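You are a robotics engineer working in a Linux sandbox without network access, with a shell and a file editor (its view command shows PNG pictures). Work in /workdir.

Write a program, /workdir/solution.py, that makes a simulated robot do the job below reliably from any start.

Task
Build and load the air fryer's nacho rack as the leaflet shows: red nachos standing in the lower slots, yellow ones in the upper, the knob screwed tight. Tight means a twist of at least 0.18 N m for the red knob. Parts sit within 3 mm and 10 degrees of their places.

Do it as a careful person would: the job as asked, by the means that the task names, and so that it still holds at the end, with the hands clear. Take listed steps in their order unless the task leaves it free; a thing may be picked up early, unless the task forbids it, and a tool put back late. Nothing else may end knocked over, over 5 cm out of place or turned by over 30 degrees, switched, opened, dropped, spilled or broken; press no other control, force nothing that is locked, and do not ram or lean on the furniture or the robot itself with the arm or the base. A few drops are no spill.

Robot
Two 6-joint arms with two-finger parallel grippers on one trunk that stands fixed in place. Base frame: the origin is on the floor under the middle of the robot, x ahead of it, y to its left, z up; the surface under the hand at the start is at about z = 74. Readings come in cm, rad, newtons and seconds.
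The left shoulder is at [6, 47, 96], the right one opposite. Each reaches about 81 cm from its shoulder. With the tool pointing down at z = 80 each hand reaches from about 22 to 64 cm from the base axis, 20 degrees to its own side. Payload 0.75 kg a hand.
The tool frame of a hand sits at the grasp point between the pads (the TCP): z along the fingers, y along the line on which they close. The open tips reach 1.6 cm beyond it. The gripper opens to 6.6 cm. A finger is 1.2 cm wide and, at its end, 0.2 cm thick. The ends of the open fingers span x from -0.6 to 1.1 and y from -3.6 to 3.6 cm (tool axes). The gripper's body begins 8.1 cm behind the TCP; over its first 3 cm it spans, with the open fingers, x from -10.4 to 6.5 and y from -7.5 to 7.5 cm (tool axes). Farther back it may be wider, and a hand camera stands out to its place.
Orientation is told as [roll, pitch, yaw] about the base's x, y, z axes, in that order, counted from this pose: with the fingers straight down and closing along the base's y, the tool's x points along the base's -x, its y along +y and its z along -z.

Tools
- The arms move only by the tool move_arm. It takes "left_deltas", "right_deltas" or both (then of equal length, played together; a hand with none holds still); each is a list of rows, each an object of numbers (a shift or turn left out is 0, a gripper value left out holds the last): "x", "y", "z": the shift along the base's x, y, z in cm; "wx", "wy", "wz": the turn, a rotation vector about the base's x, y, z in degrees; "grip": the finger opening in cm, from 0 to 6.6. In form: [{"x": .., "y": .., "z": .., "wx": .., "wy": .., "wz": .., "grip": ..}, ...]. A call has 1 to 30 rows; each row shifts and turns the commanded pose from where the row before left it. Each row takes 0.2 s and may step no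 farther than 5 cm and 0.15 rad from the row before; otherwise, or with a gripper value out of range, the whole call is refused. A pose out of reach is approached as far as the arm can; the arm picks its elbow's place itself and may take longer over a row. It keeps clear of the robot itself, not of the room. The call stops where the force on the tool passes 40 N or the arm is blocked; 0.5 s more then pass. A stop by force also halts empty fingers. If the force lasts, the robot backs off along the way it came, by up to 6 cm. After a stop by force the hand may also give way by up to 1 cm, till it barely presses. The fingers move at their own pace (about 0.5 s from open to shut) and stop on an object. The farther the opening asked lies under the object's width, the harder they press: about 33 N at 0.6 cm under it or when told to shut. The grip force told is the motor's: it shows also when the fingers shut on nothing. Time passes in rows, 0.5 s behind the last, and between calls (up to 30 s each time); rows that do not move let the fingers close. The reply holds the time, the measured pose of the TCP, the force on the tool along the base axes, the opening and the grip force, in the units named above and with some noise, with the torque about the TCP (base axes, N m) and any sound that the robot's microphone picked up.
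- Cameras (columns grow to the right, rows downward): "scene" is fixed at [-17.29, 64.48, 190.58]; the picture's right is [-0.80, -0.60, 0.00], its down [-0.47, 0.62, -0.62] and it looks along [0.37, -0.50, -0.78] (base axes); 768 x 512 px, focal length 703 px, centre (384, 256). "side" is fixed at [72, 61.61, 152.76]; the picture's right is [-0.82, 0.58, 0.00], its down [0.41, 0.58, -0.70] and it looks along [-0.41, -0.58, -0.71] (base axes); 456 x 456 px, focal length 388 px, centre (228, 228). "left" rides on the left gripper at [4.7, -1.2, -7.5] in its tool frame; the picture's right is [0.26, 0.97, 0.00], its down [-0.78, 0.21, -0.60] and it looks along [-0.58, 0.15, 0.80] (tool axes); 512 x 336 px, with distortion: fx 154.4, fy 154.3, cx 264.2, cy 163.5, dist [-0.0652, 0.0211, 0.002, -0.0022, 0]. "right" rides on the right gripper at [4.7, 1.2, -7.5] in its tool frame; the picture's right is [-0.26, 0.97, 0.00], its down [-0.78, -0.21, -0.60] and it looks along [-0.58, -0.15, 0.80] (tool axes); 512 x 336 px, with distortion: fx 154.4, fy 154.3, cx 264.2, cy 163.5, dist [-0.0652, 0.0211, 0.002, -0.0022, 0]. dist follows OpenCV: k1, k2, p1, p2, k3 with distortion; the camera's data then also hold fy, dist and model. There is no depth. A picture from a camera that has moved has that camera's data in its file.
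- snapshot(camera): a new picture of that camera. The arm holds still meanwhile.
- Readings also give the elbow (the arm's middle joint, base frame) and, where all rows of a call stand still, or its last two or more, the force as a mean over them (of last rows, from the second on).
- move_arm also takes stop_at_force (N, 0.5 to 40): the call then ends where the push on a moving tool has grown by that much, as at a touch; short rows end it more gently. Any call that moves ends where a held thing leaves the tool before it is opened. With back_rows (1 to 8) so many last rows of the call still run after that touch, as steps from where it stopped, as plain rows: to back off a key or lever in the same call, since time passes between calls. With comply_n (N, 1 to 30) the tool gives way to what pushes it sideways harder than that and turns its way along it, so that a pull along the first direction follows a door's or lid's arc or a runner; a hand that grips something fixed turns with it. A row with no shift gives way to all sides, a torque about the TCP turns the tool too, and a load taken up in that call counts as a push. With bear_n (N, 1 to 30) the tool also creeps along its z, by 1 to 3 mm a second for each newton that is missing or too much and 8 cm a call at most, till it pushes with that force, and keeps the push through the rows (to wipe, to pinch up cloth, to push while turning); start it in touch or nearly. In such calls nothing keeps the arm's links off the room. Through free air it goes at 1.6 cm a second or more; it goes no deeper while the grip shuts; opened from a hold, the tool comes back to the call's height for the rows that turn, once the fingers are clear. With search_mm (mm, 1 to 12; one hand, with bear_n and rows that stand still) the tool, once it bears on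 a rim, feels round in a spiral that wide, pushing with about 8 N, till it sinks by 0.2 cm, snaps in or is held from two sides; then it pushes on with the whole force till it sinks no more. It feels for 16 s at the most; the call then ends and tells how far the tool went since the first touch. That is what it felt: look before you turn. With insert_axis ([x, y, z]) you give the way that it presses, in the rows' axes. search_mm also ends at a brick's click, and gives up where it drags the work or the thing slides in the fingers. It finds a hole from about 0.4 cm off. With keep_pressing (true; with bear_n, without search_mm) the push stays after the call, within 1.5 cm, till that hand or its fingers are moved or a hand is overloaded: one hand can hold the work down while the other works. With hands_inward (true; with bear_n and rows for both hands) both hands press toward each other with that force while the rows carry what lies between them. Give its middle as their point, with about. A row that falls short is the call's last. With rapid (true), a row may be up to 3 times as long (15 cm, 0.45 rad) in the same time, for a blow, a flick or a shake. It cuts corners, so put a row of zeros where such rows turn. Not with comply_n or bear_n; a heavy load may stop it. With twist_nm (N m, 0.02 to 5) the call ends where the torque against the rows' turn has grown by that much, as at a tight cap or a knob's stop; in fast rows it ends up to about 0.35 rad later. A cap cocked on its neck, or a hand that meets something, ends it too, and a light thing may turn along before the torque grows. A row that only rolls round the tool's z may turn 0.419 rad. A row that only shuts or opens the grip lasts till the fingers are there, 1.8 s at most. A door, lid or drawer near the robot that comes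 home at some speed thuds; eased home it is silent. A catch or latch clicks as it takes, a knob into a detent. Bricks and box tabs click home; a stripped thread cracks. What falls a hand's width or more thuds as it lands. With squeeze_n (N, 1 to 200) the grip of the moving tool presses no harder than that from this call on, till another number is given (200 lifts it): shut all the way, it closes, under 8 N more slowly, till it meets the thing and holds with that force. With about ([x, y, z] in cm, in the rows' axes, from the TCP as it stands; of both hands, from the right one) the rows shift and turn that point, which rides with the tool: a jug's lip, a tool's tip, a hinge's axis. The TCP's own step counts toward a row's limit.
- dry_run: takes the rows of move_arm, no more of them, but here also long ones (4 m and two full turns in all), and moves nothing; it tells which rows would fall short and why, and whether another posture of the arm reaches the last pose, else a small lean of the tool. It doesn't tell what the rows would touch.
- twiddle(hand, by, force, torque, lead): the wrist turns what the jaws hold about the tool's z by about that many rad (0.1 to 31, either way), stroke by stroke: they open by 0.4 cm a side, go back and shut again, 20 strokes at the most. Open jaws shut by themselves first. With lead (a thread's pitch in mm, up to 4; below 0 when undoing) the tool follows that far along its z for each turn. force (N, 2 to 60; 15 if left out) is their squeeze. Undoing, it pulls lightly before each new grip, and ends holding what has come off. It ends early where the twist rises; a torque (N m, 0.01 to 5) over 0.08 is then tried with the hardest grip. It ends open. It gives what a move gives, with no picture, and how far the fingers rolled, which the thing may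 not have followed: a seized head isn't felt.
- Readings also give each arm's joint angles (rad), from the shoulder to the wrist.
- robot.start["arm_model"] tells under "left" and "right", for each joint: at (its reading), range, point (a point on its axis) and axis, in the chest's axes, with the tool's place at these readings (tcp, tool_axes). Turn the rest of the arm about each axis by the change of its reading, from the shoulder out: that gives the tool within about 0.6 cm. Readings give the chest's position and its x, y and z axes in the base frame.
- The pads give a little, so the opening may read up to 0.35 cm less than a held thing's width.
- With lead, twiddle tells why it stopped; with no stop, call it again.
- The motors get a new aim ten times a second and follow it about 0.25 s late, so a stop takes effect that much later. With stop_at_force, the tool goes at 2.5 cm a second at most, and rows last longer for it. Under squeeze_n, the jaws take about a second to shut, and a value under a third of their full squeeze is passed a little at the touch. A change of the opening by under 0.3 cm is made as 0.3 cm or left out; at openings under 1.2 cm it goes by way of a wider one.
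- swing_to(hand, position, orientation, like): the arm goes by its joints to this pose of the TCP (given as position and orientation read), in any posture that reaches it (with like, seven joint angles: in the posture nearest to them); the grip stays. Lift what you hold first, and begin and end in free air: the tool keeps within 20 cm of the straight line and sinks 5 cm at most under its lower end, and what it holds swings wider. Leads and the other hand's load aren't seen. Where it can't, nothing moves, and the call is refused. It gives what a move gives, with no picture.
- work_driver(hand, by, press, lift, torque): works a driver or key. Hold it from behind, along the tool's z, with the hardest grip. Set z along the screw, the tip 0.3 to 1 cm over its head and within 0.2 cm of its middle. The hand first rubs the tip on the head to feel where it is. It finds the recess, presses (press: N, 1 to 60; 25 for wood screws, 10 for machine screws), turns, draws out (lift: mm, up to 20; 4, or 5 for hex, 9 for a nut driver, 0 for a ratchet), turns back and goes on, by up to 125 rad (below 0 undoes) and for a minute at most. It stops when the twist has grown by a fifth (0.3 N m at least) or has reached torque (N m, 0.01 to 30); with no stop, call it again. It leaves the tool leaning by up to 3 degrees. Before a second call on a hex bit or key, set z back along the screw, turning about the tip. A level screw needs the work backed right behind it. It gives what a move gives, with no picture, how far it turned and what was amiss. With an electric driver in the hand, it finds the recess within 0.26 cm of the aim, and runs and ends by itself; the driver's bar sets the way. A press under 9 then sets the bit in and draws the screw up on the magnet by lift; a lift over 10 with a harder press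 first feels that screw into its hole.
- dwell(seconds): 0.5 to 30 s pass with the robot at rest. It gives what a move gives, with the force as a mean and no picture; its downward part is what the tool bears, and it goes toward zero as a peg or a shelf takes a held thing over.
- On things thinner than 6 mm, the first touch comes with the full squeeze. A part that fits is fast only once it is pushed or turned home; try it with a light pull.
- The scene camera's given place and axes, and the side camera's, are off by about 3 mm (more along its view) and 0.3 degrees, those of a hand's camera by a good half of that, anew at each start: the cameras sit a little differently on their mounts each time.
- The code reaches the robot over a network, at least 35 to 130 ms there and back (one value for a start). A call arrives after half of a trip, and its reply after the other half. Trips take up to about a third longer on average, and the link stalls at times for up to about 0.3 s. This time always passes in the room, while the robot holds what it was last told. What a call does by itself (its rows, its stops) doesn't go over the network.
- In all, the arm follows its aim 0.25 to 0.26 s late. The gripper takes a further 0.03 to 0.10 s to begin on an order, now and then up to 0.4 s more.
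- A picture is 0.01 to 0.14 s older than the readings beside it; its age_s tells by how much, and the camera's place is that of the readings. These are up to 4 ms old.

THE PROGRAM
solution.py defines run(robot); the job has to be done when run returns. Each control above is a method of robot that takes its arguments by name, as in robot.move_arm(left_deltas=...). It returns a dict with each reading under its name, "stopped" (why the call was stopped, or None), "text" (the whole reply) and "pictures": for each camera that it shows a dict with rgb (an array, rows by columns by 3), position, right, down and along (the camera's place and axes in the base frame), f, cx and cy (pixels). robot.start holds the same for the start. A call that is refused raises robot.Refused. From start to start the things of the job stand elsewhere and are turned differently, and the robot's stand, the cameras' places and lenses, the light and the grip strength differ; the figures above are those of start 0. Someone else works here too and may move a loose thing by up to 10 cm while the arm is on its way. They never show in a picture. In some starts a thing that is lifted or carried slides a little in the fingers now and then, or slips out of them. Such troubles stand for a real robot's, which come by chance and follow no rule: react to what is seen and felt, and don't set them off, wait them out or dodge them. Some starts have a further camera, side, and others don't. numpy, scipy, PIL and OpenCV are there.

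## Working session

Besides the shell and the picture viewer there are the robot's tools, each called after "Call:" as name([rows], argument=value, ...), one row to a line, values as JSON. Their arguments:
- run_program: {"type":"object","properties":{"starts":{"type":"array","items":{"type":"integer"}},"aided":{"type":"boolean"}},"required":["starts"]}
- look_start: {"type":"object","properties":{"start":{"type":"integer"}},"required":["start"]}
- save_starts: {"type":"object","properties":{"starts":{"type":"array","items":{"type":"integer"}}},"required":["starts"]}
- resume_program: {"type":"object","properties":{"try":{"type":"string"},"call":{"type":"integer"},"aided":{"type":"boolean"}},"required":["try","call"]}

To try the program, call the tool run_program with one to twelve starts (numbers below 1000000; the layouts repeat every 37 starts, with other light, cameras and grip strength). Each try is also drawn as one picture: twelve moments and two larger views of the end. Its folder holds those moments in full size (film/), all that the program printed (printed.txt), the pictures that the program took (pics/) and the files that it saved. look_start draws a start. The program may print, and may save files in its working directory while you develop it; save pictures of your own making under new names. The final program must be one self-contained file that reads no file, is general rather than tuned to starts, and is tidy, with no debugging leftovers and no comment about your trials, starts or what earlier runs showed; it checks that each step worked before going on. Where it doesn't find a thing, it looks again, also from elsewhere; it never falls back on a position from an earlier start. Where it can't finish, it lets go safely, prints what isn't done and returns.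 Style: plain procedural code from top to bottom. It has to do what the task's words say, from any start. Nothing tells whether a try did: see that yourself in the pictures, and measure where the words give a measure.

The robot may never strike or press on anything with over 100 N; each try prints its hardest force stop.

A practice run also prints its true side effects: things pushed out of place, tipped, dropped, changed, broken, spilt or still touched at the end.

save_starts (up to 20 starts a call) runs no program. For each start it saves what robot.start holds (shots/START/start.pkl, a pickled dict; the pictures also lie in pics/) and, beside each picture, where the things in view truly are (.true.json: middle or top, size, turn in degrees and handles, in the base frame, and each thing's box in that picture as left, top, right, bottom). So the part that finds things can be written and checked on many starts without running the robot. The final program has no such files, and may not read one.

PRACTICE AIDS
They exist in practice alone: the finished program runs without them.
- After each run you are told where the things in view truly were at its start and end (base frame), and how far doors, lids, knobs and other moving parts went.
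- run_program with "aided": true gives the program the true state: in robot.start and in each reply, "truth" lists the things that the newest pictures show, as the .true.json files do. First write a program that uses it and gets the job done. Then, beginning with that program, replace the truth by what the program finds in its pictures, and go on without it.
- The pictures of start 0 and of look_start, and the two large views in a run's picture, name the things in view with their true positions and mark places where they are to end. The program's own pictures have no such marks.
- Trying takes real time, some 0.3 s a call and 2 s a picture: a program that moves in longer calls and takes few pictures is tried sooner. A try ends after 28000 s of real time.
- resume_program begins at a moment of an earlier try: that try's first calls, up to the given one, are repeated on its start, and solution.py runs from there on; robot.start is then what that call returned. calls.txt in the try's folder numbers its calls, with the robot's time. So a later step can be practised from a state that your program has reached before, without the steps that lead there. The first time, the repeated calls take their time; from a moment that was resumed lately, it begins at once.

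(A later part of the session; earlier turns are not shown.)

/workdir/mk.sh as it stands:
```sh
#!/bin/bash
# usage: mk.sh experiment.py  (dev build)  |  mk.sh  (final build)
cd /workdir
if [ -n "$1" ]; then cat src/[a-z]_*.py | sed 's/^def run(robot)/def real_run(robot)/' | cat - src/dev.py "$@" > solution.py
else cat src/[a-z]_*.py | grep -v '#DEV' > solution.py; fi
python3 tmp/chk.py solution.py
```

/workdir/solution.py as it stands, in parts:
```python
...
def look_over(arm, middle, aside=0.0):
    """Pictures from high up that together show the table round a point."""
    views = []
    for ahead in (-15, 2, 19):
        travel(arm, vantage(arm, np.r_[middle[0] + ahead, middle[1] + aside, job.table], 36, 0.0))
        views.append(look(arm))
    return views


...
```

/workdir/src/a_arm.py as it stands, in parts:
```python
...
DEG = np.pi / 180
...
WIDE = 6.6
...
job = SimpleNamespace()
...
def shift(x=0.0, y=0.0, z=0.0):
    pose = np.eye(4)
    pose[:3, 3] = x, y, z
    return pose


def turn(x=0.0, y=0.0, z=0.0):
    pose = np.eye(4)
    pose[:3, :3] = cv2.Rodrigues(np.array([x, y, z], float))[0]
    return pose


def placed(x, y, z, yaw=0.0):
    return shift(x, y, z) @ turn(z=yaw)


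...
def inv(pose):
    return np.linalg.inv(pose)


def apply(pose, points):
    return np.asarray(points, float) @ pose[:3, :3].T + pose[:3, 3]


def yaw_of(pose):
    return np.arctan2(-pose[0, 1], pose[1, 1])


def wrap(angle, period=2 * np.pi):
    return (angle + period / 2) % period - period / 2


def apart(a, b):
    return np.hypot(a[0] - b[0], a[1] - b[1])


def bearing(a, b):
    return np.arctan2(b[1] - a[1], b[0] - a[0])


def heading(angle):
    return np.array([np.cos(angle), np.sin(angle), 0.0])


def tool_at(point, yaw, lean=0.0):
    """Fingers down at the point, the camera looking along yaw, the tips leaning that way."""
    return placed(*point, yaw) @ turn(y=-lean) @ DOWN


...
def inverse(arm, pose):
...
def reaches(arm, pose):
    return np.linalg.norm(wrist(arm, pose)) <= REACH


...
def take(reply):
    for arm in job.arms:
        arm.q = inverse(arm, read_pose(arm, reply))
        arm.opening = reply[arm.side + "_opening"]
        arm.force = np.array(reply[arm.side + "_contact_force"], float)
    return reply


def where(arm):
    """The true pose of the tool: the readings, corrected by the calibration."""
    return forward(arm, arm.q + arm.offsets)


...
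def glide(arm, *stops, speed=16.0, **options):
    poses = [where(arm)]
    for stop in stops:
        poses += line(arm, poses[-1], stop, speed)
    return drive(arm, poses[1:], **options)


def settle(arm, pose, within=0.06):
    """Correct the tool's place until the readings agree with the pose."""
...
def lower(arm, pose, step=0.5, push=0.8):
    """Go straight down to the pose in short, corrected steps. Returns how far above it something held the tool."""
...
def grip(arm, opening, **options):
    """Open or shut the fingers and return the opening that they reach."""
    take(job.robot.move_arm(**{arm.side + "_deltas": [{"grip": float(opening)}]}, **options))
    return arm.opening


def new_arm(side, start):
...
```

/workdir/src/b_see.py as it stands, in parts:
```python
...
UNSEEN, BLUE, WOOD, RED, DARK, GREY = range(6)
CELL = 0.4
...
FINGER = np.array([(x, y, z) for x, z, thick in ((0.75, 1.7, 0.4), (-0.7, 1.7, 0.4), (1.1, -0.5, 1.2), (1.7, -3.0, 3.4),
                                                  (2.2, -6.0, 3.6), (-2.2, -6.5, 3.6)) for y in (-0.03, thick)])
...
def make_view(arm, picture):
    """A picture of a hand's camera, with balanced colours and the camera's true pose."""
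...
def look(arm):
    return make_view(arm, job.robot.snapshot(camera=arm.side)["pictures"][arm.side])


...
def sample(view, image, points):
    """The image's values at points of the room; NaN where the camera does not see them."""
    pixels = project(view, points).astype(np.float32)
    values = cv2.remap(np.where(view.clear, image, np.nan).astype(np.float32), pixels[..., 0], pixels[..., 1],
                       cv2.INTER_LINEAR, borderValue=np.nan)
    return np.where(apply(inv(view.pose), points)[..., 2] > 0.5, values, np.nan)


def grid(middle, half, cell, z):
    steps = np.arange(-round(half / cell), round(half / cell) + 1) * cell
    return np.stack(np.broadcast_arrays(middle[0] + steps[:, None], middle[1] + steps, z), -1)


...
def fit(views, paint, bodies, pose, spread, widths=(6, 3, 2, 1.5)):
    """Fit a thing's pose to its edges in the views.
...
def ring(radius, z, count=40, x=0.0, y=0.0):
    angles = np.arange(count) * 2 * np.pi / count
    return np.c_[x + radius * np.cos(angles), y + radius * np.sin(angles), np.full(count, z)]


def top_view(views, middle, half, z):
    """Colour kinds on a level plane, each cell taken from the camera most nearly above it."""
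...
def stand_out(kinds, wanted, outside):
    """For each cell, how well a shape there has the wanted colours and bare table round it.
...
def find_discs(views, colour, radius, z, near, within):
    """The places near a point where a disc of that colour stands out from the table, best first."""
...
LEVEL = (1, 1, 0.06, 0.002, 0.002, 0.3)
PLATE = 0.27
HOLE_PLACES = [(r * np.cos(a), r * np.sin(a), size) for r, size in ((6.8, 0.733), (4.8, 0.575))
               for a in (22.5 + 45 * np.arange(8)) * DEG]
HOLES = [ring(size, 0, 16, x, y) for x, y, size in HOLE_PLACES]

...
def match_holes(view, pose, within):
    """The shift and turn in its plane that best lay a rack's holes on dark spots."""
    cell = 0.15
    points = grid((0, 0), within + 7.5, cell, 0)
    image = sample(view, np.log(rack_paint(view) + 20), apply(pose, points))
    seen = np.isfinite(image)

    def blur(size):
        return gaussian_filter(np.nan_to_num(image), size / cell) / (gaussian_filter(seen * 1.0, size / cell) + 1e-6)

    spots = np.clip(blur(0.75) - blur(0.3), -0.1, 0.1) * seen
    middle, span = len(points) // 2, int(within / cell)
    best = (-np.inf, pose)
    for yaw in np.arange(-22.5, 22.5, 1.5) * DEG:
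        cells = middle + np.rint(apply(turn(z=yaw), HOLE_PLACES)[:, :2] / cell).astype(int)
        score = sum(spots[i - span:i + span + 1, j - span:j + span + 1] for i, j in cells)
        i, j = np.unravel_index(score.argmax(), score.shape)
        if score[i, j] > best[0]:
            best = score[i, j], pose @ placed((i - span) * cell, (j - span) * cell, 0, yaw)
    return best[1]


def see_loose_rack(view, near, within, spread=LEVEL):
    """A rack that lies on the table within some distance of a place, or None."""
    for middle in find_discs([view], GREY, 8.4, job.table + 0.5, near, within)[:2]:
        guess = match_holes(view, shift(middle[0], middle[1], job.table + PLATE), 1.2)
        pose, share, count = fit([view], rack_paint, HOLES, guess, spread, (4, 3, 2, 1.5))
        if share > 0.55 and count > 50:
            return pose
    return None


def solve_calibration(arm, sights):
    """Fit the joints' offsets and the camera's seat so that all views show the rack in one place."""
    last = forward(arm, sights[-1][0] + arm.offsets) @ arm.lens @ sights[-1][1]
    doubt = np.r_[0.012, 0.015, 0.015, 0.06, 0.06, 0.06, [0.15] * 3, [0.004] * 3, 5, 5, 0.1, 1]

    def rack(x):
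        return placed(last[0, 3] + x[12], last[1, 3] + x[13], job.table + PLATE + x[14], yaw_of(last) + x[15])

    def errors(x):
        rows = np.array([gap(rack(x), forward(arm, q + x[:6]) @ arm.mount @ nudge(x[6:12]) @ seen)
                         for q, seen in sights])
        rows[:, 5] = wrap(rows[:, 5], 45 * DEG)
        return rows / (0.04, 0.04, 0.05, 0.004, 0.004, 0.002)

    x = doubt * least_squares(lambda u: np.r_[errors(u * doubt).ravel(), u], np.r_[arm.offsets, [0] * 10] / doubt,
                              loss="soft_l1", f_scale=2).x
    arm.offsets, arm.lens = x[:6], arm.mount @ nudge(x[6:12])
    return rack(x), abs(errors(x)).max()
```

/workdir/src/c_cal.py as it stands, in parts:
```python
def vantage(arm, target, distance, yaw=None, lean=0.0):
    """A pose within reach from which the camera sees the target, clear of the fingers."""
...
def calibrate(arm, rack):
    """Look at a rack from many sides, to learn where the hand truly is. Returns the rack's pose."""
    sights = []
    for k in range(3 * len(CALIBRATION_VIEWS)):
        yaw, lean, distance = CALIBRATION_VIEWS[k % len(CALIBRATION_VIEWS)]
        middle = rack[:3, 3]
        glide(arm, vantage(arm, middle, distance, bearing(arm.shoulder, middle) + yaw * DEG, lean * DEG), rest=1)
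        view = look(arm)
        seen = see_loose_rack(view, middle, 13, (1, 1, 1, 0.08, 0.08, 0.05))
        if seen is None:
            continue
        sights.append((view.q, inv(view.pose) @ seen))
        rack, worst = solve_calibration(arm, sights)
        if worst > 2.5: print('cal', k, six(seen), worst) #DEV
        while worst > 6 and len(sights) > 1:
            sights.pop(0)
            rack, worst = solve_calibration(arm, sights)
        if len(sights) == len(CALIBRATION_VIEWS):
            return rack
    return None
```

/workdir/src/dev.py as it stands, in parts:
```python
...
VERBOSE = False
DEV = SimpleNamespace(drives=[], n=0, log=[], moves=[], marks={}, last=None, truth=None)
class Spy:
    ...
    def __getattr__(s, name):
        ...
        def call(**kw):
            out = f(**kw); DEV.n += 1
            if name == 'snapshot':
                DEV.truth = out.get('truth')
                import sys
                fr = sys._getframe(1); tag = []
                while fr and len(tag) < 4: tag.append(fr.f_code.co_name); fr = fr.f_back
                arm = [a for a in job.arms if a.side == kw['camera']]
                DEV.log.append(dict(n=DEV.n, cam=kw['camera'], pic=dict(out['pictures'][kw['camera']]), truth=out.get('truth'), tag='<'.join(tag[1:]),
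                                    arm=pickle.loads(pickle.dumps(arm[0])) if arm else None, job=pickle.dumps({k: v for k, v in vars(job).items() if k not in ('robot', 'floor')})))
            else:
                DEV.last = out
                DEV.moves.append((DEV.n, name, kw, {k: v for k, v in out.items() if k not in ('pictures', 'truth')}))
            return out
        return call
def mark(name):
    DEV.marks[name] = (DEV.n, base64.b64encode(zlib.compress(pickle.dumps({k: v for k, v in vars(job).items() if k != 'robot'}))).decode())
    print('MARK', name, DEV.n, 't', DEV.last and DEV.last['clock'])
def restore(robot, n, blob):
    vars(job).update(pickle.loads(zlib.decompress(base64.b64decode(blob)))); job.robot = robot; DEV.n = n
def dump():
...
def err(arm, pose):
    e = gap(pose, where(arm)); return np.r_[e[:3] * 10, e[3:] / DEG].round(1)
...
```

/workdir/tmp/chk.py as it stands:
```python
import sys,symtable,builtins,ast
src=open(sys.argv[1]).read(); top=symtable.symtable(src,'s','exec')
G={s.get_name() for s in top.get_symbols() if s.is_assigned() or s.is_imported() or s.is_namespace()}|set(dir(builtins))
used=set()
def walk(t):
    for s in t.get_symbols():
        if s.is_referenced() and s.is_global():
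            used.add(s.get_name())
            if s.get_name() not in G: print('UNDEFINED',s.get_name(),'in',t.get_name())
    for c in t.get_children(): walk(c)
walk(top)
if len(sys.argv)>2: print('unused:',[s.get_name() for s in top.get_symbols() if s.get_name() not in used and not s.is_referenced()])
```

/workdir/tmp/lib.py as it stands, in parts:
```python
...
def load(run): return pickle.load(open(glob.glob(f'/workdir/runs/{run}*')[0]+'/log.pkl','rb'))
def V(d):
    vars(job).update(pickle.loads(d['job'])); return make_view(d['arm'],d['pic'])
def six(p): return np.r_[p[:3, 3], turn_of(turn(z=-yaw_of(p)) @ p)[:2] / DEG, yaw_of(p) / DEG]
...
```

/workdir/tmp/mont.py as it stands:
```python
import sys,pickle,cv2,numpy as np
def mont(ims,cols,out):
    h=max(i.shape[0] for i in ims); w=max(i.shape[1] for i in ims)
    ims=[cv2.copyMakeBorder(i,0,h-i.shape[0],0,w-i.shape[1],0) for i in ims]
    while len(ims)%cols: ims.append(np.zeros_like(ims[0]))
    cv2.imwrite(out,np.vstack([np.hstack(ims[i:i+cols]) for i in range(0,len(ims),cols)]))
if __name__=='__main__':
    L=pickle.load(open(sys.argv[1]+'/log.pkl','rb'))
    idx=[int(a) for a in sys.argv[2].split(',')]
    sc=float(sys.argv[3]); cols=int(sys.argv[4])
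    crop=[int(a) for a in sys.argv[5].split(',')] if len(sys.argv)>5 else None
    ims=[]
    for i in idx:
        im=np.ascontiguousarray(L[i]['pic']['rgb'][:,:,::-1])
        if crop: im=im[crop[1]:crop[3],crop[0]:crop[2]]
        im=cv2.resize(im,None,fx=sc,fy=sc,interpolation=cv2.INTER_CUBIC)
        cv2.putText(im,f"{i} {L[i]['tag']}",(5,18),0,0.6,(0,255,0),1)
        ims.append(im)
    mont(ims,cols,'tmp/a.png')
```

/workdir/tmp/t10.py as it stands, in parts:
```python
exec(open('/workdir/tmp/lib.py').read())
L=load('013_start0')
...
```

View /workdir/tmp/a.png

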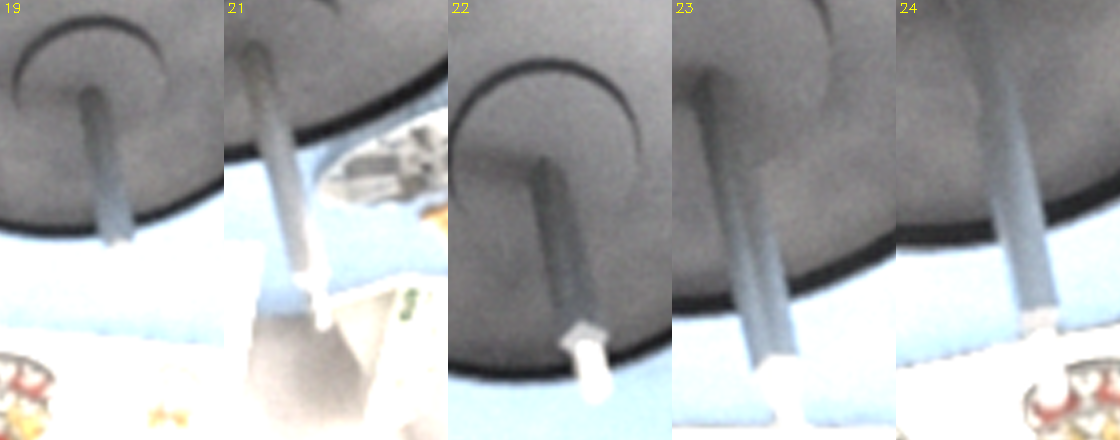

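```bash
cd /workdir && python3 - <<'E'
import pickle
st=pickle.load(open('shots/0/start.pkl','rb'))
print(st['arm_model']['left']['range'])
E
cat > src/d_find.py <<'E'
# ---------------------------------------------------------------- finding the things

def tube(radius, low, high, count=40):
    return np.r_[ring(radius, low, count), ring(radius, high, count)]


def box(length, width, low, high):
    return np.array([(a * length / 2, b * width / 2, z) for a in (-1, 1) for b in (-1, 1) for z in (low, high)])


def blue_paint(view):
    return view.rgb[..., 2]


def steel_paint(view):
    return -view.rgb[..., 0]


def wood_paint(view):
    return view.rgb[..., 2] - view.rgb[..., 0]


def red_paint(view):
    return 2 * view.rgb[..., 1] - view.rgb[..., 0] - view.rgb[..., 2]


def yellow_paint(view):
    return -red_paint(view)


PAINTS = {"red": red_paint, "yellow": yellow_paint}
BOSS, SHOULDER, TIP = 0.75, 8.55, 10.1
POST = [box(0.8, 0.8, SHOULDER - 0.02, SHOULDER), tube(0.3, SHOULDER, TIP, 16)]

# z: the height at which its colour is sought; pinch and width: where and how thick it is gripped
PARTS = {
    "pan": dict(colour=DARK, radius=8.9, height=1.6, z=1.0, pinch=7.7, width=0.95, lean=56, paint=blue_paint,
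                body=np.r_[ring(8.76, 0, 60), ring(8.9, 1.53, 60)]),
    "rack": dict(colour=GREY, radius=8.45, height=2.1, z=0.5, pinch=1.62, width=2.4, lean=34),
    "riser": dict(colour=DARK, radius=1.35, height=3.57, z=2.2, pinch=2.5, width=2.66, lean=50, paint=blue_paint,
                  body=tube(1.33, 0, 3.57, 24)),
    "knob": dict(colour=RED, radius=1.35, height=3.06, z=2.5, pinch=2.2, width=2.65, lean=48, paint=red_paint,
                 body=tube(1.4, 1.75, 3.06, 8) @ turn(z=22.5 * DEG)[:3, :3]),
}
BOARD = box(25.0, 7.17, 0, 1.17)
NACHO_HEIGHT = 4.5
NACHO = np.array([(x + 0.35 * np.cos(a), y, z + 0.35 * np.sin(a)) for x, z in ((-2.23, 0.35), (2.23, 0.35), (0, 4.15))
                  for a in np.arange(12) * np.pi / 6 for y in (-0.15, 0.15)])
NACHO_BACK = np.array([(side * 2.25 * t, 0, 4.4 - 3.6 * t) for side in (-1, 1) for t in np.linspace(0, 0.6, 6)])
STAND_SLOTS = [placed((k - 3.5) * 3.1, 0, 1.2, np.pi / 2) for k in range(8)]


def see_part(part, views, near, within):
    """A part that stands on the table within some distance of a place, or None."""
    best = 0.6, None
    spread = (1, 1, 0.05, 0.002, 0.002, 0.3 if part.name == "knob" else 1e-4)
    for view in views:
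        for middle in find_discs([view], part.colour, part.radius, job.table + part.z, near, within):
            if not between_stands(middle) or (part.name == "riser" and apart(middle, job.pan.pose[:3, 3]) < 8):
                continue
            away = 0.9 * heading(bearing(view.pose[:3, 3], middle))
            guess = shift(middle[0], middle[1], job.table)
            if part.name == "rack":
                guesses = [match_holes(view, guess, 1.2)]
            elif part.name == "knob":
                guesses = [guess, guess @ turn(z=22.5 * DEG)]
            else:
                guesses = [shift(*k * away) @ guess for k in (0, -1, 1)]
            for guess in guesses:
                pose, share, count = (fit_rack(view, guess) if part.name == "rack" else
                                      fit([view], part.paint, [part.body], guess, spread))
                if VERBOSE: print('  see', part.name, six(pose), share, count) #DEV
                merit = share * min(1, count / (8 * part.radius)) - 0.004 * apart(middle, view.pose[:3, 3])
                if merit > best[0]:
                    best = merit, pose
    return best[1]


def see_post(view, pan):
    """The pan's pose from the top of its post, turned as the post's square, or None."""
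    best = 0.45, None
    for yaw in np.arange(0, 90, 18) * DEG:
        pose, share, count = fit([view], steel_paint, POST, placed(*pan[:3, 3], yaw), (0.3, 0.3, 0.03, 1e-4, 1e-4, 0.3),
                                 (5, 3, 2, 1.5))
        if VERBOSE: print('  post', six(pose), share, count) #DEV
        if share > best[0] and count > 10:
            best = share, pose
    return best[1]


def between_stands(point):
    return all(arm.stand is None or side_of(arm) * apply(inv(arm.stand), point)[1] < -3.5 for arm in job.arms)


def find_stand(views, near, within):
    """The rough pose of a nacho stand, its long axis pointing away from the robot, or None."""
    points, kinds = top_view(views, near, within + 15, job.table + 1.5)
    reds = cv2.blur((kinds == RED).astype(np.float32), (25, 25)) > 0.004
    cells, best = grid((0, 0), 15, CELL, 0), (0.45, None)
    for yaw in np.arange(-88, 90, 4) * DEG:
        local = abs(apply(turn(z=-yaw), cells))
        score = stand_out(kinds, [WOOD, RED], np.maximum(local[..., 0] - 12.5, local[..., 1] - 3.7))
        score *= (apart(points.T, near).T <= within) * (0.7 + 0.3 * reds)
        if score.max() > best[0]:
            best = score.max(), placed(*points[np.unravel_index(score.argmax(), score.shape)][:2], job.table, yaw)
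    return best[1]


def nacho_colour(view, pose):
    """'red' or 'yellow' for a nacho that stands at the pose, else None."""
    values = sample(view, red_paint(view), apply(pose, NACHO_BACK)[None])
    if np.isfinite(values).sum() < 4:
        return None
    value = np.nanmedian(values)
    if VERBOSE: print('  chroma', value) #DEV
    return "red" if value < -22 else "yellow" if value > 14 else None


def floor_plan(views, near):
    """For each cell of the table: how far it is from the table's edge, and from things that are no parts of the job."""
    points, kinds = top_view(views, near, 70, job.table)
    blue = cv2.morphologyEx((kinds == BLUE).astype(np.uint8), cv2.MORPH_OPEN, np.ones((3, 3)))
    _, parts, stats, _ = cv2.connectedComponentsWithStats(blue)
    large = np.isin(parts, 1 + np.flatnonzero(stats[1:, cv2.CC_STAT_AREA] > 0.1 * stats[1:, cv2.CC_STAT_AREA].max()))
    table = np.zeros_like(blue)
    cv2.fillConvexPoly(table, cv2.convexHull(cv2.findNonZero(large.astype(np.uint8))), 1)
    taken = (table > 0) & (blue == 0)
    for x, y, radius, top in obstacles():
        taken &= apart(points.T, (x, y)).T > radius + 2.5
    taken = cv2.morphologyEx(taken.astype(np.uint8), cv2.MORPH_OPEN, np.ones((7, 7)))
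    edge, room, depth = (CELL * cv2.distanceTransform(m, cv2.DIST_L2, cv2.DIST_MASK_PRECISE)
                         for m in (table, 1 - taken, taken))
    return SimpleNamespace(points=points, edge=edge, room=room - depth)


def obstacles(without=()):
    """The parts of the job as upright cylinders: x, y, radius and the height of the top."""
    found = []
    for part in job.parts:
        if part.pose is not None and not any(part is other for other in without):
            found.append((*part.pose[:2, 3], part.radius, job.table + part.height))
            if part is job.pan:
                found.append((*part.pose[:2, 3], 1.5, job.table + max(TIP, part.height)))
    for arm in job.arms:
        if arm.stand is not None and not any(arm is other for other in without):
            found += [(*(arm.stand @ slot)[:2, 3], 3.8, job.table + 5.7) for slot in STAND_SLOTS]
    return found


def side_of(arm):
    return np.sign(arm.shoulder[1])


def park(arm):
    """Raise the hand and take it back to its own side."""
    home = tool_at(arm.shoulder + 30 * heading(-10 * DEG * side_of(arm)) + (0, 0, job.table + 24 - arm.shoulder[2]), 0)
    if apart(where(arm)[:3, 3], home[:3, 3]) > 3:
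        travel(arm, home)


def travel(arm, pose, clear=15.0, **options):
    """Go up, across at a safe height over the table, and down to the pose."""
    if job.busy is not arm:
        other, job.busy = job.busy, None
        if other is not None:
            park(other)
        job.busy = arm
    stops = []
    for end in (where(arm), pose):
        high = shift(z=max(job.table + clear - end[2, 3], 0)) @ end
        while not reaches(arm, high) and high[2, 3] > end[2, 3] + 0.1:
            high = shift(*-0.3 * heading(bearing(arm.shoulder, high[:3, 3]))) @ high
        stops.append(high)
    return glide(arm, *stops, pose, **options)


def look_over(arm, middle, aside=0.0):
    """Pictures from high up that together show the table round a point."""
    views = []
    for ahead in (-15, 2, 19):
        travel(arm, vantage(arm, np.r_[middle[0] + ahead, middle[1] + aside, job.table], 36, 0.0))
        views.append(look(arm))
    return views


def locate(arm, part):
    """Look for a part where it was last seen, then farther round."""
    last = part.pose[:3, 3]
    for distance, within in ((15 + part.radius, 12), (32, 16), (None, 45)):
        if distance is None:
            views = look_over(arm, last, 8 * side_of(arm))
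        else:
            travel(arm, vantage(arm, last + (0, 0, part.z), distance + 6 * (part.radius < 2)), rest=1)
            views = [look(arm)]
        pose = see_part(part, views, last, within)
        if pose is not None:
            part.pose = placed(*pose[:3, 3], yaw_of(part.pose)) if part is job.pan else pose
            return
    raise Unfinished("the %s was not found" % part.name)


def agree_on_pan(middle):
    """Turn each arm's frame about its shoulder till both arms see the pan in the same place."""
    seen = [see_part(job.pan, arm.views, middle, 40) for arm in job.arms]
    if any(pose is None for pose in seen):
        return
    levers = [np.cross((0, 0, 1), pose[:3, 3] - arm.shoulder)[:2] for arm, pose in zip(job.arms, seen)]
    angles = np.linalg.solve(np.c_[levers[0], -levers[1]], seen[1][:2, 3] - seen[0][:2, 3])
    print('agree', angles * 1000) #DEV
    if abs(angles).max() < 0.04:
        for arm, angle in zip(job.arms, angles):
            swing = shift(*arm.shoulder) @ turn(z=angle) @ shift(*-arm.shoulder)
            arm.offsets[0] += angle
            for thing in arm.views + [arm.rack]:
                thing.pose = swing @ thing.pose


def survey():
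    """Calibrate both arms on their racks, find all the parts and map the table."""
    for arm in job.arms:
        home = arm.shoulder + 45 * heading(-33 * DEG * side_of(arm))
        seen = [make_view(arm, job.robot.start["pictures"][arm.side])]
        for aside in (0, -10, 10, None):
            places = find_discs(seen, GREY, 8.4, job.table + 0.5, home, 24)
            arm.rack.pose = calibrate(arm, shift(*places[0])) if places else None
            if arm.rack.pose is not None or aside is None:
                break
            seen = look_over(arm, home, aside)
        need(arm.rack.pose is not None, "the %s rack was not found" % arm.side)
        arm.views = look_over(arm, arm.rack.pose[:3, 3])
    middle = (job.arms[0].rack.pose[:3, 3] + job.arms[1].rack.pose[:3, 3]) / 2
    agree_on_pan(middle)
    for aside in (-12, 12, None):
        views = job.arms[0].views + job.arms[1].views
        for arm in job.arms:
            if arm.stand is None:
                arm.stand = find_stand(arm.views, arm.rack.pose[:3, 3] + (5, 18 * side_of(arm), 0), 22)
        for part in job.parts:
            if part.pose is None and (part is job.pan or job.pan.pose is not None):
                part.pose = see_part(part, views, middle, 45)
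        found = all(part.pose is not None for part in job.parts) and all(arm.stand is not None for arm in job.arms)
        if found or aside is None:
            break
        for arm in job.arms:
            arm.views = look_over(arm, arm.rack.pose[:3, 3] + (4, 0, 0), aside * side_of(arm))
    need(found, "not all parts were found")
    job.floor = floor_plan(views, middle)
    for arm in job.arms: arm.views = None #DEV


class Unfinished(Exception):
    pass


def need(condition, message):
    if not condition:
        raise Unfinished(message)


def begin(robot):
    job.robot, job.table, job.busy = robot, 74.0, None
    job.arms = [new_arm(side, robot.start) for side in ("left", "right")]
    job.parts = [SimpleNamespace(name=name, pose=None, **PARTS[name]) for name in ("pan", "riser", "knob", "rack", "rack")]
    job.pan, job.riser, job.knob = job.parts[:3]
    for arm, rack in zip(job.arms, job.parts[3:]):
        arm.rack, arm.stand = rack, None
    take(robot.start)


E
python3 - <<'E'
s=open('/workdir/src/b_see.py').read()
s=s.replace('''HOLE_PLACES = [(r * np.cos(a), r * np.sin(a), size) for r, size in ((6.8, 0.733), (4.8, 0.575))
               for a in (22.5 + 45 * np.arange(8)) * DEG]
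HOLES = [ring(size, 0, 16, x, y) for x, y, size in HOLE_PLACES]''','''HOLE_PLACES = [(r * np.cos(a), r * np.sin(a), size) for r, size in ((6.8, 0.733), (4.8, 0.575))
               for a in (22.5 + 45 * np.arange(8)) * DEG]
HOLES = [ring(size, PLATE, 16, x, y) for x, y, size in HOLE_PLACES]''')
s=s.replace("points = grid((0, 0), within + 7.5, cell, 0)","points = grid((0, 0), within + 7.5, cell, PLATE)")
a=s.index('def see_loose_rack'); b=s.index('def solve_calibration')
s=s[:a]+'''def fit_rack(view, guess, spread=LEVEL):
    return fit([view], rack_paint, HOLES, guess, spread, (4, 3, 2, 1.5))


def see_rack_freely(view, near):
    """A rack on the table as a camera of unknown tilt sees it, or None."""
    for middle in find_discs([view], GREY, 8.4, job.table + 0.5, near, 13)[:2]:
        guess = match_holes(view, shift(middle[0], middle[1], job.table), 1.2)
        pose, share, count = fit_rack(view, guess, (1, 1, 1, 0.08, 0.08, 0.05))
        if share > 0.55 and count > 50:
            return pose
    return None


'''+s[b:]
s=s.replace("job.table + PLATE + x[14]","job.table + x[14]")
open('/workdir/src/b_see.py','w').write(s)
s=open('/workdir/src/c_cal.py').read()
s=s.replace("see_loose_rack(view, middle, 13, (1, 1, 1, 0.08, 0.08, 0.05))","see_rack_freely(view, middle)")
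s=s.replace("glide(arm, vantage(","travel(arm, vantage(").replace("lean * DEG), rest=1)","lean * DEG), 6.0, rest=1)")
open('/workdir/src/c_cal.py','w').write(s)
s=open('/workdir/src/dev.py').read()
s=s.replace("arm=pickle.loads(pickle.dumps(arm[0])) if arm else None, job=pickle.dumps({k: v for k, v in vars(job).items() if k not in ('robot', 'floor')})))","job=freeze(('robot', 'floor'))))")
s=s.replace("def mark(name):","""def freeze(skip):
    keep = [getattr(a, 'views', None) for a in job.arms]
    for a in job.arms: a.views = None
    out = pickle.dumps({k: v for k, v in vars(job).items() if k not in skip})
    for a, v in zip(job.arms, keep): a.views = v
    return out
def mark(name):""")
s=s.replace("""    DEV.marks[name] = (DEV.n, base64.b64encode(zlib.compress(pickle.dumps({k: v for k, v in vars(job).items() if k != 'robot'}))).decode())""","""    f = job.floor; small = SimpleNamespace(points=f.points[0, 0], edge=(f.edge * 4).clip(0, 100).astype(np.int8), room=(f.room * 4).clip(-100, 100).astype(np.int8), n=len(f.points))
    DEV.marks[name] = (DEV.n, base64.b64encode(zlib.compress(pickle.dumps((freeze(('robot', 'floor')), small)))).decode())""")
s=s.replace("""    vars(job).update(pickle.loads(zlib.decompress(base64.b64decode(blob)))); job.robot = robot; DEV.n = n""","""    state, f = pickle.loads(zlib.decompress(base64.b64decode(blob))); vars(job).update(pickle.loads(state)); job.robot = robot; DEV.n = n
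    half = (f.n - 1) / 2 * CELL; job.floor = SimpleNamespace(points=grid(f.points + half, half, CELL, job.table), edge=f.edge / 4, room=f.room / 4)""")
open('/workdir/src/dev.py','w').write(s)
s=open('/workdir/tmp/lib.py').read()
s=s.replace("return make_view(d['arm'],d['pic'])","return make_view([a for a in job.arms if a.side==d['cam']][0],d['pic'])")
open('/workdir/tmp/lib.py','w').write(s)
E
```

```text
[[-3.05433, 3.05433], [-1.81514, 1.22173], [0.0, 0.0], [0.03491, 3.10669], [-3.05433, 3.05433], [-1.8326, 2.19911], [-3.05433, 3.05433]]
```

```bash
cd /workdir && cat > src/e_hand.py <<'E'
# ---------------------------------------------------------------- gripping and carrying

PINCH = 1.0
HOUSING = np.r_[[(x, y, -8.1) for x in np.linspace(-10.4, 6.5, 8) for y in np.linspace(-7.5, 7.5, 7)],
                [(x, y, z) for x, z in ((6.5, -6.2), (4.0, -7.0)) for y in (-3, 0, 3)]]


def pinch_at(point, yaw, lean):
    """The tool's pose that has the point between the fingers' ends."""
    return tool_at(point, yaw, lean) @ shift(z=-PINCH)


def comfortable(arm, pose):
    q = inverse(arm, pose)
    return reaches(arm, pose) and 0.38 < q[4] < 2.1 and abs(q[3]) < 1.85 and abs(q[5]) < 2.9


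def clearance(pose, opening, without):
    """How near the hand comes to the table and to the things on it."""
    fingers = np.concatenate([(FINGER + (0, opening / 2, 0)) * (1, side, 1) for side in (-1, 1)])
    points, things = apply(pose, np.r_[fingers, HOUSING]), np.array(obstacles(without))
    beside = np.linalg.norm(points[:, None, :2] - things[:, :2], axis=2) - things[:, 2]
    cells = np.rint((points - job.floor.points[0, 0])[:, :2] / CELL).astype(int).clip(0, len(job.floor.room) - 1)
    foreign = job.floor.room[cells[:, 0], cells[:, 1]] + 0.3 * (points[:, 2] - job.table)
    return min(np.maximum(beside, points[:, None, 2] - things[:, 3]).min(), foreign.min(),
               points[len(fingers):, 2].min() - job.table)


def grip_costs(arm, part, foot, lean, yaws, rise):
    """For each yaw, how awkward it is to hold the part with its foot at a place and to raise it from there."""
    point, costs = np.add(foot, (0, 0, part.pinch)), np.full(len(yaws), np.inf)
    for k, yaw in enumerate(yaws):
        pose = pinch_at(point, yaw, lean)
        if comfortable(arm, pose) and comfortable(arm, shift(z=rise) @ pose):
            costs[k] = (2 * abs(wrap(yaw - bearing(arm.shoulder, point)))
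                        + 25 * max(0.0, 1.2 - clearance(pose, part.width + 2, [part])))
    return costs


def plan_grip(arm, part, foot, rise, twist=None):
    """The cheapest way to take a part and set it down with its foot at a place: cost, grip there, grip here.

    twist, if given, is the turn that the part must get, up to quarter turns.
    """
    yaws, best = np.arange(0, 360, 10) * DEG, (np.inf, None, None)
    for lean in np.arange(0, part.lean + 1, 2) * DEG:
        if lean / DEG > best[0]:
            break
        costs = (grip_costs(arm, part, part.pose[:3, 3], lean, yaws, 2)[:, None]
                 + grip_costs(arm, part, foot, lean, yaws + (twist or 0.0), rise) + lean / DEG)
        if twist is not None:
            costs[np.subtract.outer(range(36), range(36)) % 9 != 0] = np.inf
        i, j = np.unravel_index(costs.argmin(), costs.shape)
        if costs[i, j] < best[0]:
            best = (costs[i, j], pinch_at(part.pose[:3, 3] + (0, 0, part.pinch), yaws[i], lean),
                    pinch_at(np.add(foot, (0, 0, part.pinch)), yaws[j] + (twist or 0.0), lean))
    return best


def refit(part, view, pose, spread):
    """A part's pose near the given one, or None."""
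    if part is job.pan:
        return see_post(view, pose)
    pose, share, count = (fit_rack(view, pose, spread) if part.name == "rack" else
                          fit([view], part.paint, [part.body], pose, spread))
    if VERBOSE: print('  refit', part.name, six(pose), share, count) #DEV
    return pose if share > 0.5 and count > 12 else None


def holds(arm, width):
    return width - 0.45 < arm.opening < width + 0.3


def take_part(arm, part, grasp):
    """Look once more from just above the part, then grip it. Returns its pose in the hand, or None."""
    grip(arm, part.width + 2)
    travel(arm, grasp @ shift(z=-3.2), rest=1)
    seen = refit(part, look(arm), part.pose, LEVEL)
    if seen is None:
        return None
    grasp = shift(*seen[:3, 3] - part.pose[:3, 3]) @ grasp
    part.pose = seen
    glide(arm, shift(z=0.4) @ grasp, speed=8.0, rest=1)
    settle(arm, grasp, 0.1)
    held = inv(where(arm)) @ part.pose
    held[1, 3] = 0.0
    grip(arm, 0)
    if VERBOSE: print('  took', part.name, arm.opening, err(arm, grasp)) #DEV
    if holds(arm, part.width):
        return held
    let_go(arm, part.width)
    return None


def let_go(arm, width):
    """Open the fingers and draw them back."""
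    grip(arm, min(width + 1.6, WIDE))
    glide(arm, shift(z=2) @ where(arm) @ shift(z=-2.5), speed=10.0)


def carry(arm, part, spot, lift=5.0, twist=None):
    """Move a part to a free spot on the table."""
    for _ in range(4):
        locate(arm, part)
        cost, grasp, end = plan_grip(arm, part, spot, lift, twist)
        need(cost < np.inf, "the %s is out of reach" % part.name)
        held = take_part(arm, part, grasp)
        if held is None:
            continue
        stopped = glide(arm, shift(z=lift) @ where(arm), shift(z=lift) @ end, shift(z=1.0) @ end, speed=12.0, rest=1)
        if not stopped:
            lower(arm, shift(z=-0.2) @ end)
        part.pose = where(arm) @ held
        part.pose = placed(*part.pose[:2, 3], job.table, yaw_of(part.pose))
        arrived = holds(arm, part.width) and not stopped
        let_go(arm, part.width)
        if arrived:
            return
    raise Unfinished("the %s could not be moved" % part.name)


# ---------------------------------------------------------------- making room

def free_cells(radius, without):
    """The table's cells, and at each the gap that a disc there leaves to the other parts."""
    points = job.floor.points
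    gaps = [apart(points.T, thing).T - thing[2] for thing in obstacles(without)]
    return points, np.min(gaps + [job.floor.room], 0) - radius


def pan_spot(main):
    """Where both arms reach the pan best; the main arm must reach it with the fingers straight down."""
    small = [part for part in (job.riser, job.knob) if part.pose is not None]
    points, gaps = free_cells(job.pan.radius, [job.pan] + small)
    cost = 0.4 * np.maximum(10 - job.floor.edge, 0) + 0.6 * np.maximum(3 - gaps, 0)
    for arm in job.arms:
        distance = apart(points.T, arm.shoulder).T
        cost += 3 * np.maximum(distance - 55.5, 0) if arm is main else np.maximum(distance - 59, 0)
    for part in small:
        cost += 1.5 * (apart(points.T, part.pose[:3, 3]).T < 12)
    cost += 1.5 * (apart(points.T, job.pan.pose[:3, 3]).T > 0.4) + 0.01 * apart(points.T, job.pan.pose[:3, 3]).T
    cost += 100 * np.maximum(1 - gaps, 0) + 100 * np.maximum(6.5 - job.floor.edge, 0)
    return points[np.unravel_index(cost.argmin(), cost.shape)]


def side_spot(arm, part, spot):
    """A free place for a small part, well within the arm's reach and away from the pan's spot."""
    points, gaps = free_cells(part.radius, [part])
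    distance = apart(points.T, arm.shoulder).T
    cost = (4 * np.maximum(4 - gaps, 0) + 4 * np.maximum(3.5 - job.floor.edge, 0) + 2 * np.maximum(distance - 53, 0)
            + 2 * np.maximum(28 - distance, 0) + 2 * np.maximum(19 - apart(points.T, spot).T, 0)
            + 0.1 * apart(points.T, part.pose[:3, 3]).T)
    cost += 100 * (np.array([between_stands(point) for point in points.reshape(-1, 3)[:1]]) < 0)
    for other in job.arms:
        cost += 100 * (side_of(other) * apply(inv(other.stand), points)[..., 1] > -7)
    return points[np.unravel_index(cost.argmin(), cost.shape)]


def nearer_arm(pose):
    return min(job.arms, key=lambda arm: apart(arm.shoulder, pose[:3, 3]))


def bring_pan(main):
    """Move the pan to where the arms reach it, and the small parts out of its way."""
    spot = pan_spot(main)
    print('pan spot', spot, [round(apart(a.shoulder, spot), 1) for a in job.arms], main.side) #DEV
    if apart(spot, job.pan.pose[:3, 3]) < 0.5:
        return
    for part in (job.knob, job.riser):
        if part.pose is not None and apart(spot, part.pose[:3, 3]) < 12:
            arm = nearer_arm(part.pose)
            carry(arm, part, side_spot(arm, part, spot))
    arm = min(job.arms, key=lambda arm: plan_grip(arm, job.pan, spot, 5.0)[0])
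    carry(arm, job.pan, spot)


E
sed -i '/between_stands(point) for point/d' src/e_hand.py
cat > tmp/e3.py <<'E'
def experiment(robot):
    global VERBOSE
    begin(robot); survey(); mark('survey')
    print('pan', six(job.pan.pose), 'riser', six(job.riser.pose), 'knob', six(job.knob.pose))
    VERBOSE = True
    main = job.main = nearer_arm(job.knob.pose)
    bring_pan(main); mark('pan')
    locate(main, job.pan)
    cost, grasp, _ = plan_grip(main, job.pan, job.pan.pose[:3, 3], 1)
    grip(main, 3)
    for yaw in (0, 20, -35):
        g = shift(*job.pan.pose[:3, 3]) @ turn(z=yaw * DEG) @ shift(*-job.pan.pose[:3, 3]) @ grasp
        travel(main, g @ shift(z=-3.2), rest=1); p = see_post(look(main), job.pan.pose); print('POST', None if p is None else six(p))
    locate(main, main.rack)
    cost, grasp, _ = plan_grip(main, main.rack, job.pan.pose[:3, 3] + (0, 0, BOSS), 10)
    held = take_part(main, main.rack, grasp); print(held)
    glide(main, shift(z=6) @ where(main), rest=1); look(main); mark('rack')
E
./mk.sh tmp/e3.py
```

```text
(no output)
```

Call:
run_program(starts=[0], aided=true)

```text
start 0: the program crashed; ended at 3 s after 2 calls; force stops 0; side effects: none; picture: runs/015_start0/film.png
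truly, at the start (base frame, cm): black drip pan middle [47.0, -3.0, 79.1], turned -90.0 degrees; round slotted rack middle [45.4, 17.8, 75.0], turned -90.0 degrees; round slotted rack middle [46.2, -24.8, 75.0], turned 82.0 degrees; black riser middle [29.5, -22.1, 75.8], turned -97.0 degrees; red chilli nacho middle [28.4, 35.7, 77.5], turned -88.0 degrees; red chilli nacho middle [34.6, 35.9, 77.5], turned -88.0 degrees; red chilli nacho middle [37.7, 36.0, 77.5], turned -88.0 degrees; red chilli nacho middle [47.0, 36.4, 77.5], turned -88.0 degrees; red chilli nacho middle [40.3, -40.7, 77.5], turned -92.0 degrees; red chilli nacho middle [49.6, -40.9, 77.5], turned -92.0 degrees; red chilli nacho middle [52.7, -41.0, 77.5], turned -92.0 degrees; red chilli nacho middle [58.9, -41.2, 77.5], turned -92.0 degrees; yellow corn nacho middle [31.5, 35.8, 77.5], turned -88.0 degrees; yellow corn nacho middle [40.8, 36.2, 77.5], turned -88.0 degrees; yellow corn nacho middle [43.9, 36.3, 77.5], turned -88.0 degrees; yellow corn nacho middle [50.1, 36.5, 77.5], turned -88.0 degrees
truly, at the end (base frame, cm): black drip pan middle [47.0, -3.0, 79.1], turned -90.0 degrees; round slotted rack middle [45.4, 17.8, 75.0], turned -90.0 degrees; round slotted rack middle [46.2, -24.8, 75.0], turned 82.0 degrees; black riser middle [29.5, -22.1, 75.8], turned -97.0 degrees; red chilli nacho middle [28.4, 35.7, 77.5], turned -88.0 degrees; red chilli nacho middle [34.6, 35.9, 77.5], turned -88.0 degrees; red chilli nacho middle [37.7, 36.0, 77.5], turned -88.0 degrees; red chilli nacho middle [47.0, 36.4, 77.5], turned -88.0 degrees; red chilli nacho middle [40.3, -40.7, 77.5], turned -92.0 degrees; red chilli nacho middle [49.6, -40.9, 77.5], turned -92.0 degrees; red chilli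 nacho middle [52.7, -41.0, 77.5], turned -92.0 degrees; red chilli nacho middle [58.9, -41.2, 77.5], turned -92.0 degrees; yellow corn nacho middle [31.5, 35.8, 77.5], turned -88.0 degrees; yellow corn nacho middle [40.8, 36.2, 77.5], turned -88.0 degrees; yellow corn nacho middle [43.9, 36.3, 77.5], turned -88.0 degrees; yellow corn nacho middle [50.1, 36.5, 77.5], turned -88.0 degrees
Traceback (most recent call last):
  File "solution.py", line 1007, in run
    try: experiment(Spy(robot))
         ~~~~~~~~~~^^^^^^^^^^^^
  File "solution.py", line 1011, in experiment
    begin(robot); survey(); mark('survey')
                  ~~~~~~^^
  File "solution.py", line 742, in survey
    arm.rack.pose = calibrate(arm, shift(*places[0])) if places else None
                    ~~~~~~~~~^^^^^^^^^^^^^^^^^^^^^^^^
  File "solution.py", line 505, in calibrate
    view = look(arm)
  File "solution.py", line 297, in look
    return make_view(arm, job.robot.snapshot(camera=arm.side)["pictures"][arm.side])
                          ~~~~~~~~~~~~~~~~~~^^^^^^^^^^^^^^^^^
  File "solution.py", line 980, in call
    job=freeze(('robot', 'floor'))))
        ~~~~~~^^^^^^^^^^^^^^^^^^^^
  File "solution.py", line 989, in freeze
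    out = pickle.dumps({k: v for k, v in vars(job).items() if k not in skip})
_pickle.PicklingError: Can't pickle <function blue_paint at 0x7f9a88510ea0>: import of module '<run_path>' failed
```

```bash
cd /workdir && sed -i 's/paint=blue_paint/paint="black"/; s/paint=red_paint,/paint="red",/; s/PAINTS = {"red": red_paint, "yellow": yellow_paint}/PAINTS = {"black": blue_paint, "red": red_paint, "yellow": yellow_paint}/; s/part\.paint/PAINTS[part.paint]/' src/d_find.py src/e_hand.py && ./mk.sh tmp/e3.py
```

```text
(no output)
```

Call:
run_program(starts=[0], aided=true)

```text
start 0: the program ran to its end; ended at 177 s after 123 calls; force stops 3, the hardest at 40 N; side effects: nr rack1 is still touched; picture: runs/016_start0/film.png
truly, at the start (base frame, cm): black drip pan middle [47.0, -3.0, 79.1], turned -90.0 degrees; round slotted rack middle [45.4, 17.8, 75.0], turned -90.0 degrees; round slotted rack middle [46.2, -24.8, 75.0], turned 82.0 degrees; black riser middle [29.5, -22.1, 75.8], turned -97.0 degrees; red chilli nacho middle [28.4, 35.7, 77.5], turned -88.0 degrees; red chilli nacho middle [34.6, 35.9, 77.5], turned -88.0 degrees; red chilli nacho middle [37.7, 36.0, 77.5], turned -88.0 degrees; red chilli nacho middle [47.0, 36.4, 77.5], turned -88.0 degrees; red chilli nacho middle [40.3, -40.7, 77.5], turned -92.0 degrees; red chilli nacho middle [49.6, -40.9, 77.5], turned -92.0 degrees; red chilli nacho middle [52.7, -41.0, 77.5], turned -92.0 degrees; red chilli nacho middle [58.9, -41.2, 77.5], turned -92.0 degrees; yellow corn nacho middle [31.5, 35.8, 77.5], turned -88.0 degrees; yellow corn nacho middle [40.8, 36.2, 77.5], turned -88.0 degrees; yellow corn nacho middle [43.9, 36.3, 77.5], turned -88.0 degrees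; yellow corn nacho middle [50.1, 36.5, 77.5], turned -88.0 degrees
truly, at the end (base frame, cm): black drip pan middle [36.0, -0.9, 79.1], turned -82.0 degrees; round slotted rack middle [45.4, 17.8, 75.0], turned -90.0 degrees; round slotted rack middle [46.0, -25.0, 80.3], turned 82.0 degrees; black riser middle [29.5, -22.1, 75.8], turned -97.0 degrees; red chilli nacho middle [28.4, 35.7, 77.5], turned -88.0 degrees; red chilli nacho middle [34.6, 35.9, 77.5], turned -88.0 degrees; red chilli nacho middle [37.7, 36.0, 77.5], turned -88.0 degrees; red chilli nacho middle [47.0, 36.4, 77.5], turned -88.0 degrees; red chilli nacho middle [40.3, -40.7, 77.5], turned -92.0 degrees; red chilli nacho middle [49.6, -40.9, 77.5], turned -92.0 degrees; red chilli nacho middle [52.7, -41.0, 77.5], turned -92.0 degrees; red chilli nacho middle [58.9, -41.2, 77.5], turned -92.0 degrees; yellow corn nacho middle [31.5, 35.8, 77.5], turned -88.0 degrees; yellow corn nacho middle [40.8, 36.2, 77.5], turned -88.0 degrees; yellow corn nacho middle [43.9, 36.3, 77.5], turned -88.0 degrees; yellow corn nacho middle [50.1, 36.5, 77.5], turned -88.0 degrees
 0.  ] 0.7054263565891473 91
  see pan [42.66 -3.38 73.95 -0.    0.01  0.  ] 0.6356589147286822 82
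  see pan [42.68 -3.36 73.95 -0.01  0.01  0.  ] 0.7441860465116279 96
  post [42.65 -3.25 73.95 -0.   -0.   -5.2 ] 0.40625 13
  post [42.68 -3.24 73.95  0.    0.   31.  ] 0.4375 14
  post [42.67 -3.24 73.95 -0.    0.   38.66] 0.4375 14
  post [42.69 -3.24 73.95 -0.    0.   53.57] 0.4375 14
  post [42.56 -3.33 73.95 -0.   -0.   75.76] 0.5 16
  took pan 1.07 [-0.6 -0.2  0.6 -0.2  0.4  0.1]
  lower 97 [-1.  -1.2  2.5 -0.3  0.3 -0.2] [-11.5 -18.6  -2.8] 1.07
  lower 98 [-0.6 -0.7  2.3 -0.1  0.1 -0.1] [ -9.  -13.    2.8] 1.07
  lower 99 [-0.2 -0.5  2.1 -0.1  0.   0.1] [ -8.2 -13.6   4.7] 1.09
  lower 100 [-0.  -0.1  2.  -0.  -0.   0.1] [-4.5 -6.5  9.1] 1.07
  lower 101 [ 0.3  0.5  2.   0.3 -0.1  0.2] [-6.5 -9.4 10.4] 1.09
MARK pan 103 t 151.7
  see pan [35.7  -0.03 73.92 -0.02  0.01  0.  ] 0.7205882352941176 98
  see pan [35.58 -0.19 73.97  0.01 -0.01  0.  ] 0.6058394160583942 83
  see pan [35.7  -0.03 73.93 -0.02  0.01  0.  ] 0.7352941176470589 100
  post [35.58 -0.08 73.93  0.   -0.   -5.75] 0.45161290322580644 14
  post [35.68  0.03 73.93 -0.   -0.   21.75] 0.2903225806451613 9
  post [35.67  0.02 73.93 -0.    0.   43.19] 0.3548387096774194 11
  post [35.64 -0.01 73.93 -0.   -0.   61.71] 0.3870967741935484 12
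  post [35.65 -0.01 73.93 -0.    0.   66.72] 0.3548387096774194 11
POST [35.58 -0.08 73.93  0.   -0.   -5.75]
  post [35.67 -0.06 73.93  0.   -0.   -9.01] 0.3235294117647059 11
  post [35.66 -0.12 73.93  0.   -0.    8.24] 0.38235294117647056 13
  post [35.68 -0.02 73.93  0.   -0.   40.07] 0.29411764705882354 10
  post [35.68 -0.04 73.93  0.    0.   46.28] 0.2647058823529412 9
  post [35.67 -0.11 73.93 -0.   -0.   68.56] 0.3235294117647059 11
POST None
  post [35.76 -0.06 73.93  0.    0.   10.17] 0.36363636363636365 12
  post [35.69 -0.06 73.93  0.   -0.   21.78] 0.45454545454545453 15
  post [35.67 -0.06 73.93  0.   -0.   26.06] 0.42424242424242425 14
  post [35.76 -0.07 73.93  0.    0.   58.69] 0.2727272727272727 9
  post [35.77 -0.05 73.93  0.    0.   85.47] 0.3333333333333333 11
POST [35.69 -0.06 73.93  0.   -0.   21.78]
  see rack [ 46.43 -23.84  74.02  -0.     0.    -6.9 ] 0.9821428571428571 165
  refit rack [ 46.39 -23.82  74.06  -0.03  -0.01  -6.9 ] 0.8733031674208145 193
  took rack 2.34 [ 0.  -0.4  0.7 -0.1  0.   0.1]
[[-0.8  -0.6   0.   -0.01]
 [-0.6   0.8  -0.    0.  ]
 [-0.   -0.   -1.    2.7 ]
 [ 0.    0.    0.    1.  ]]
MARK rack 123 t 176.9
```

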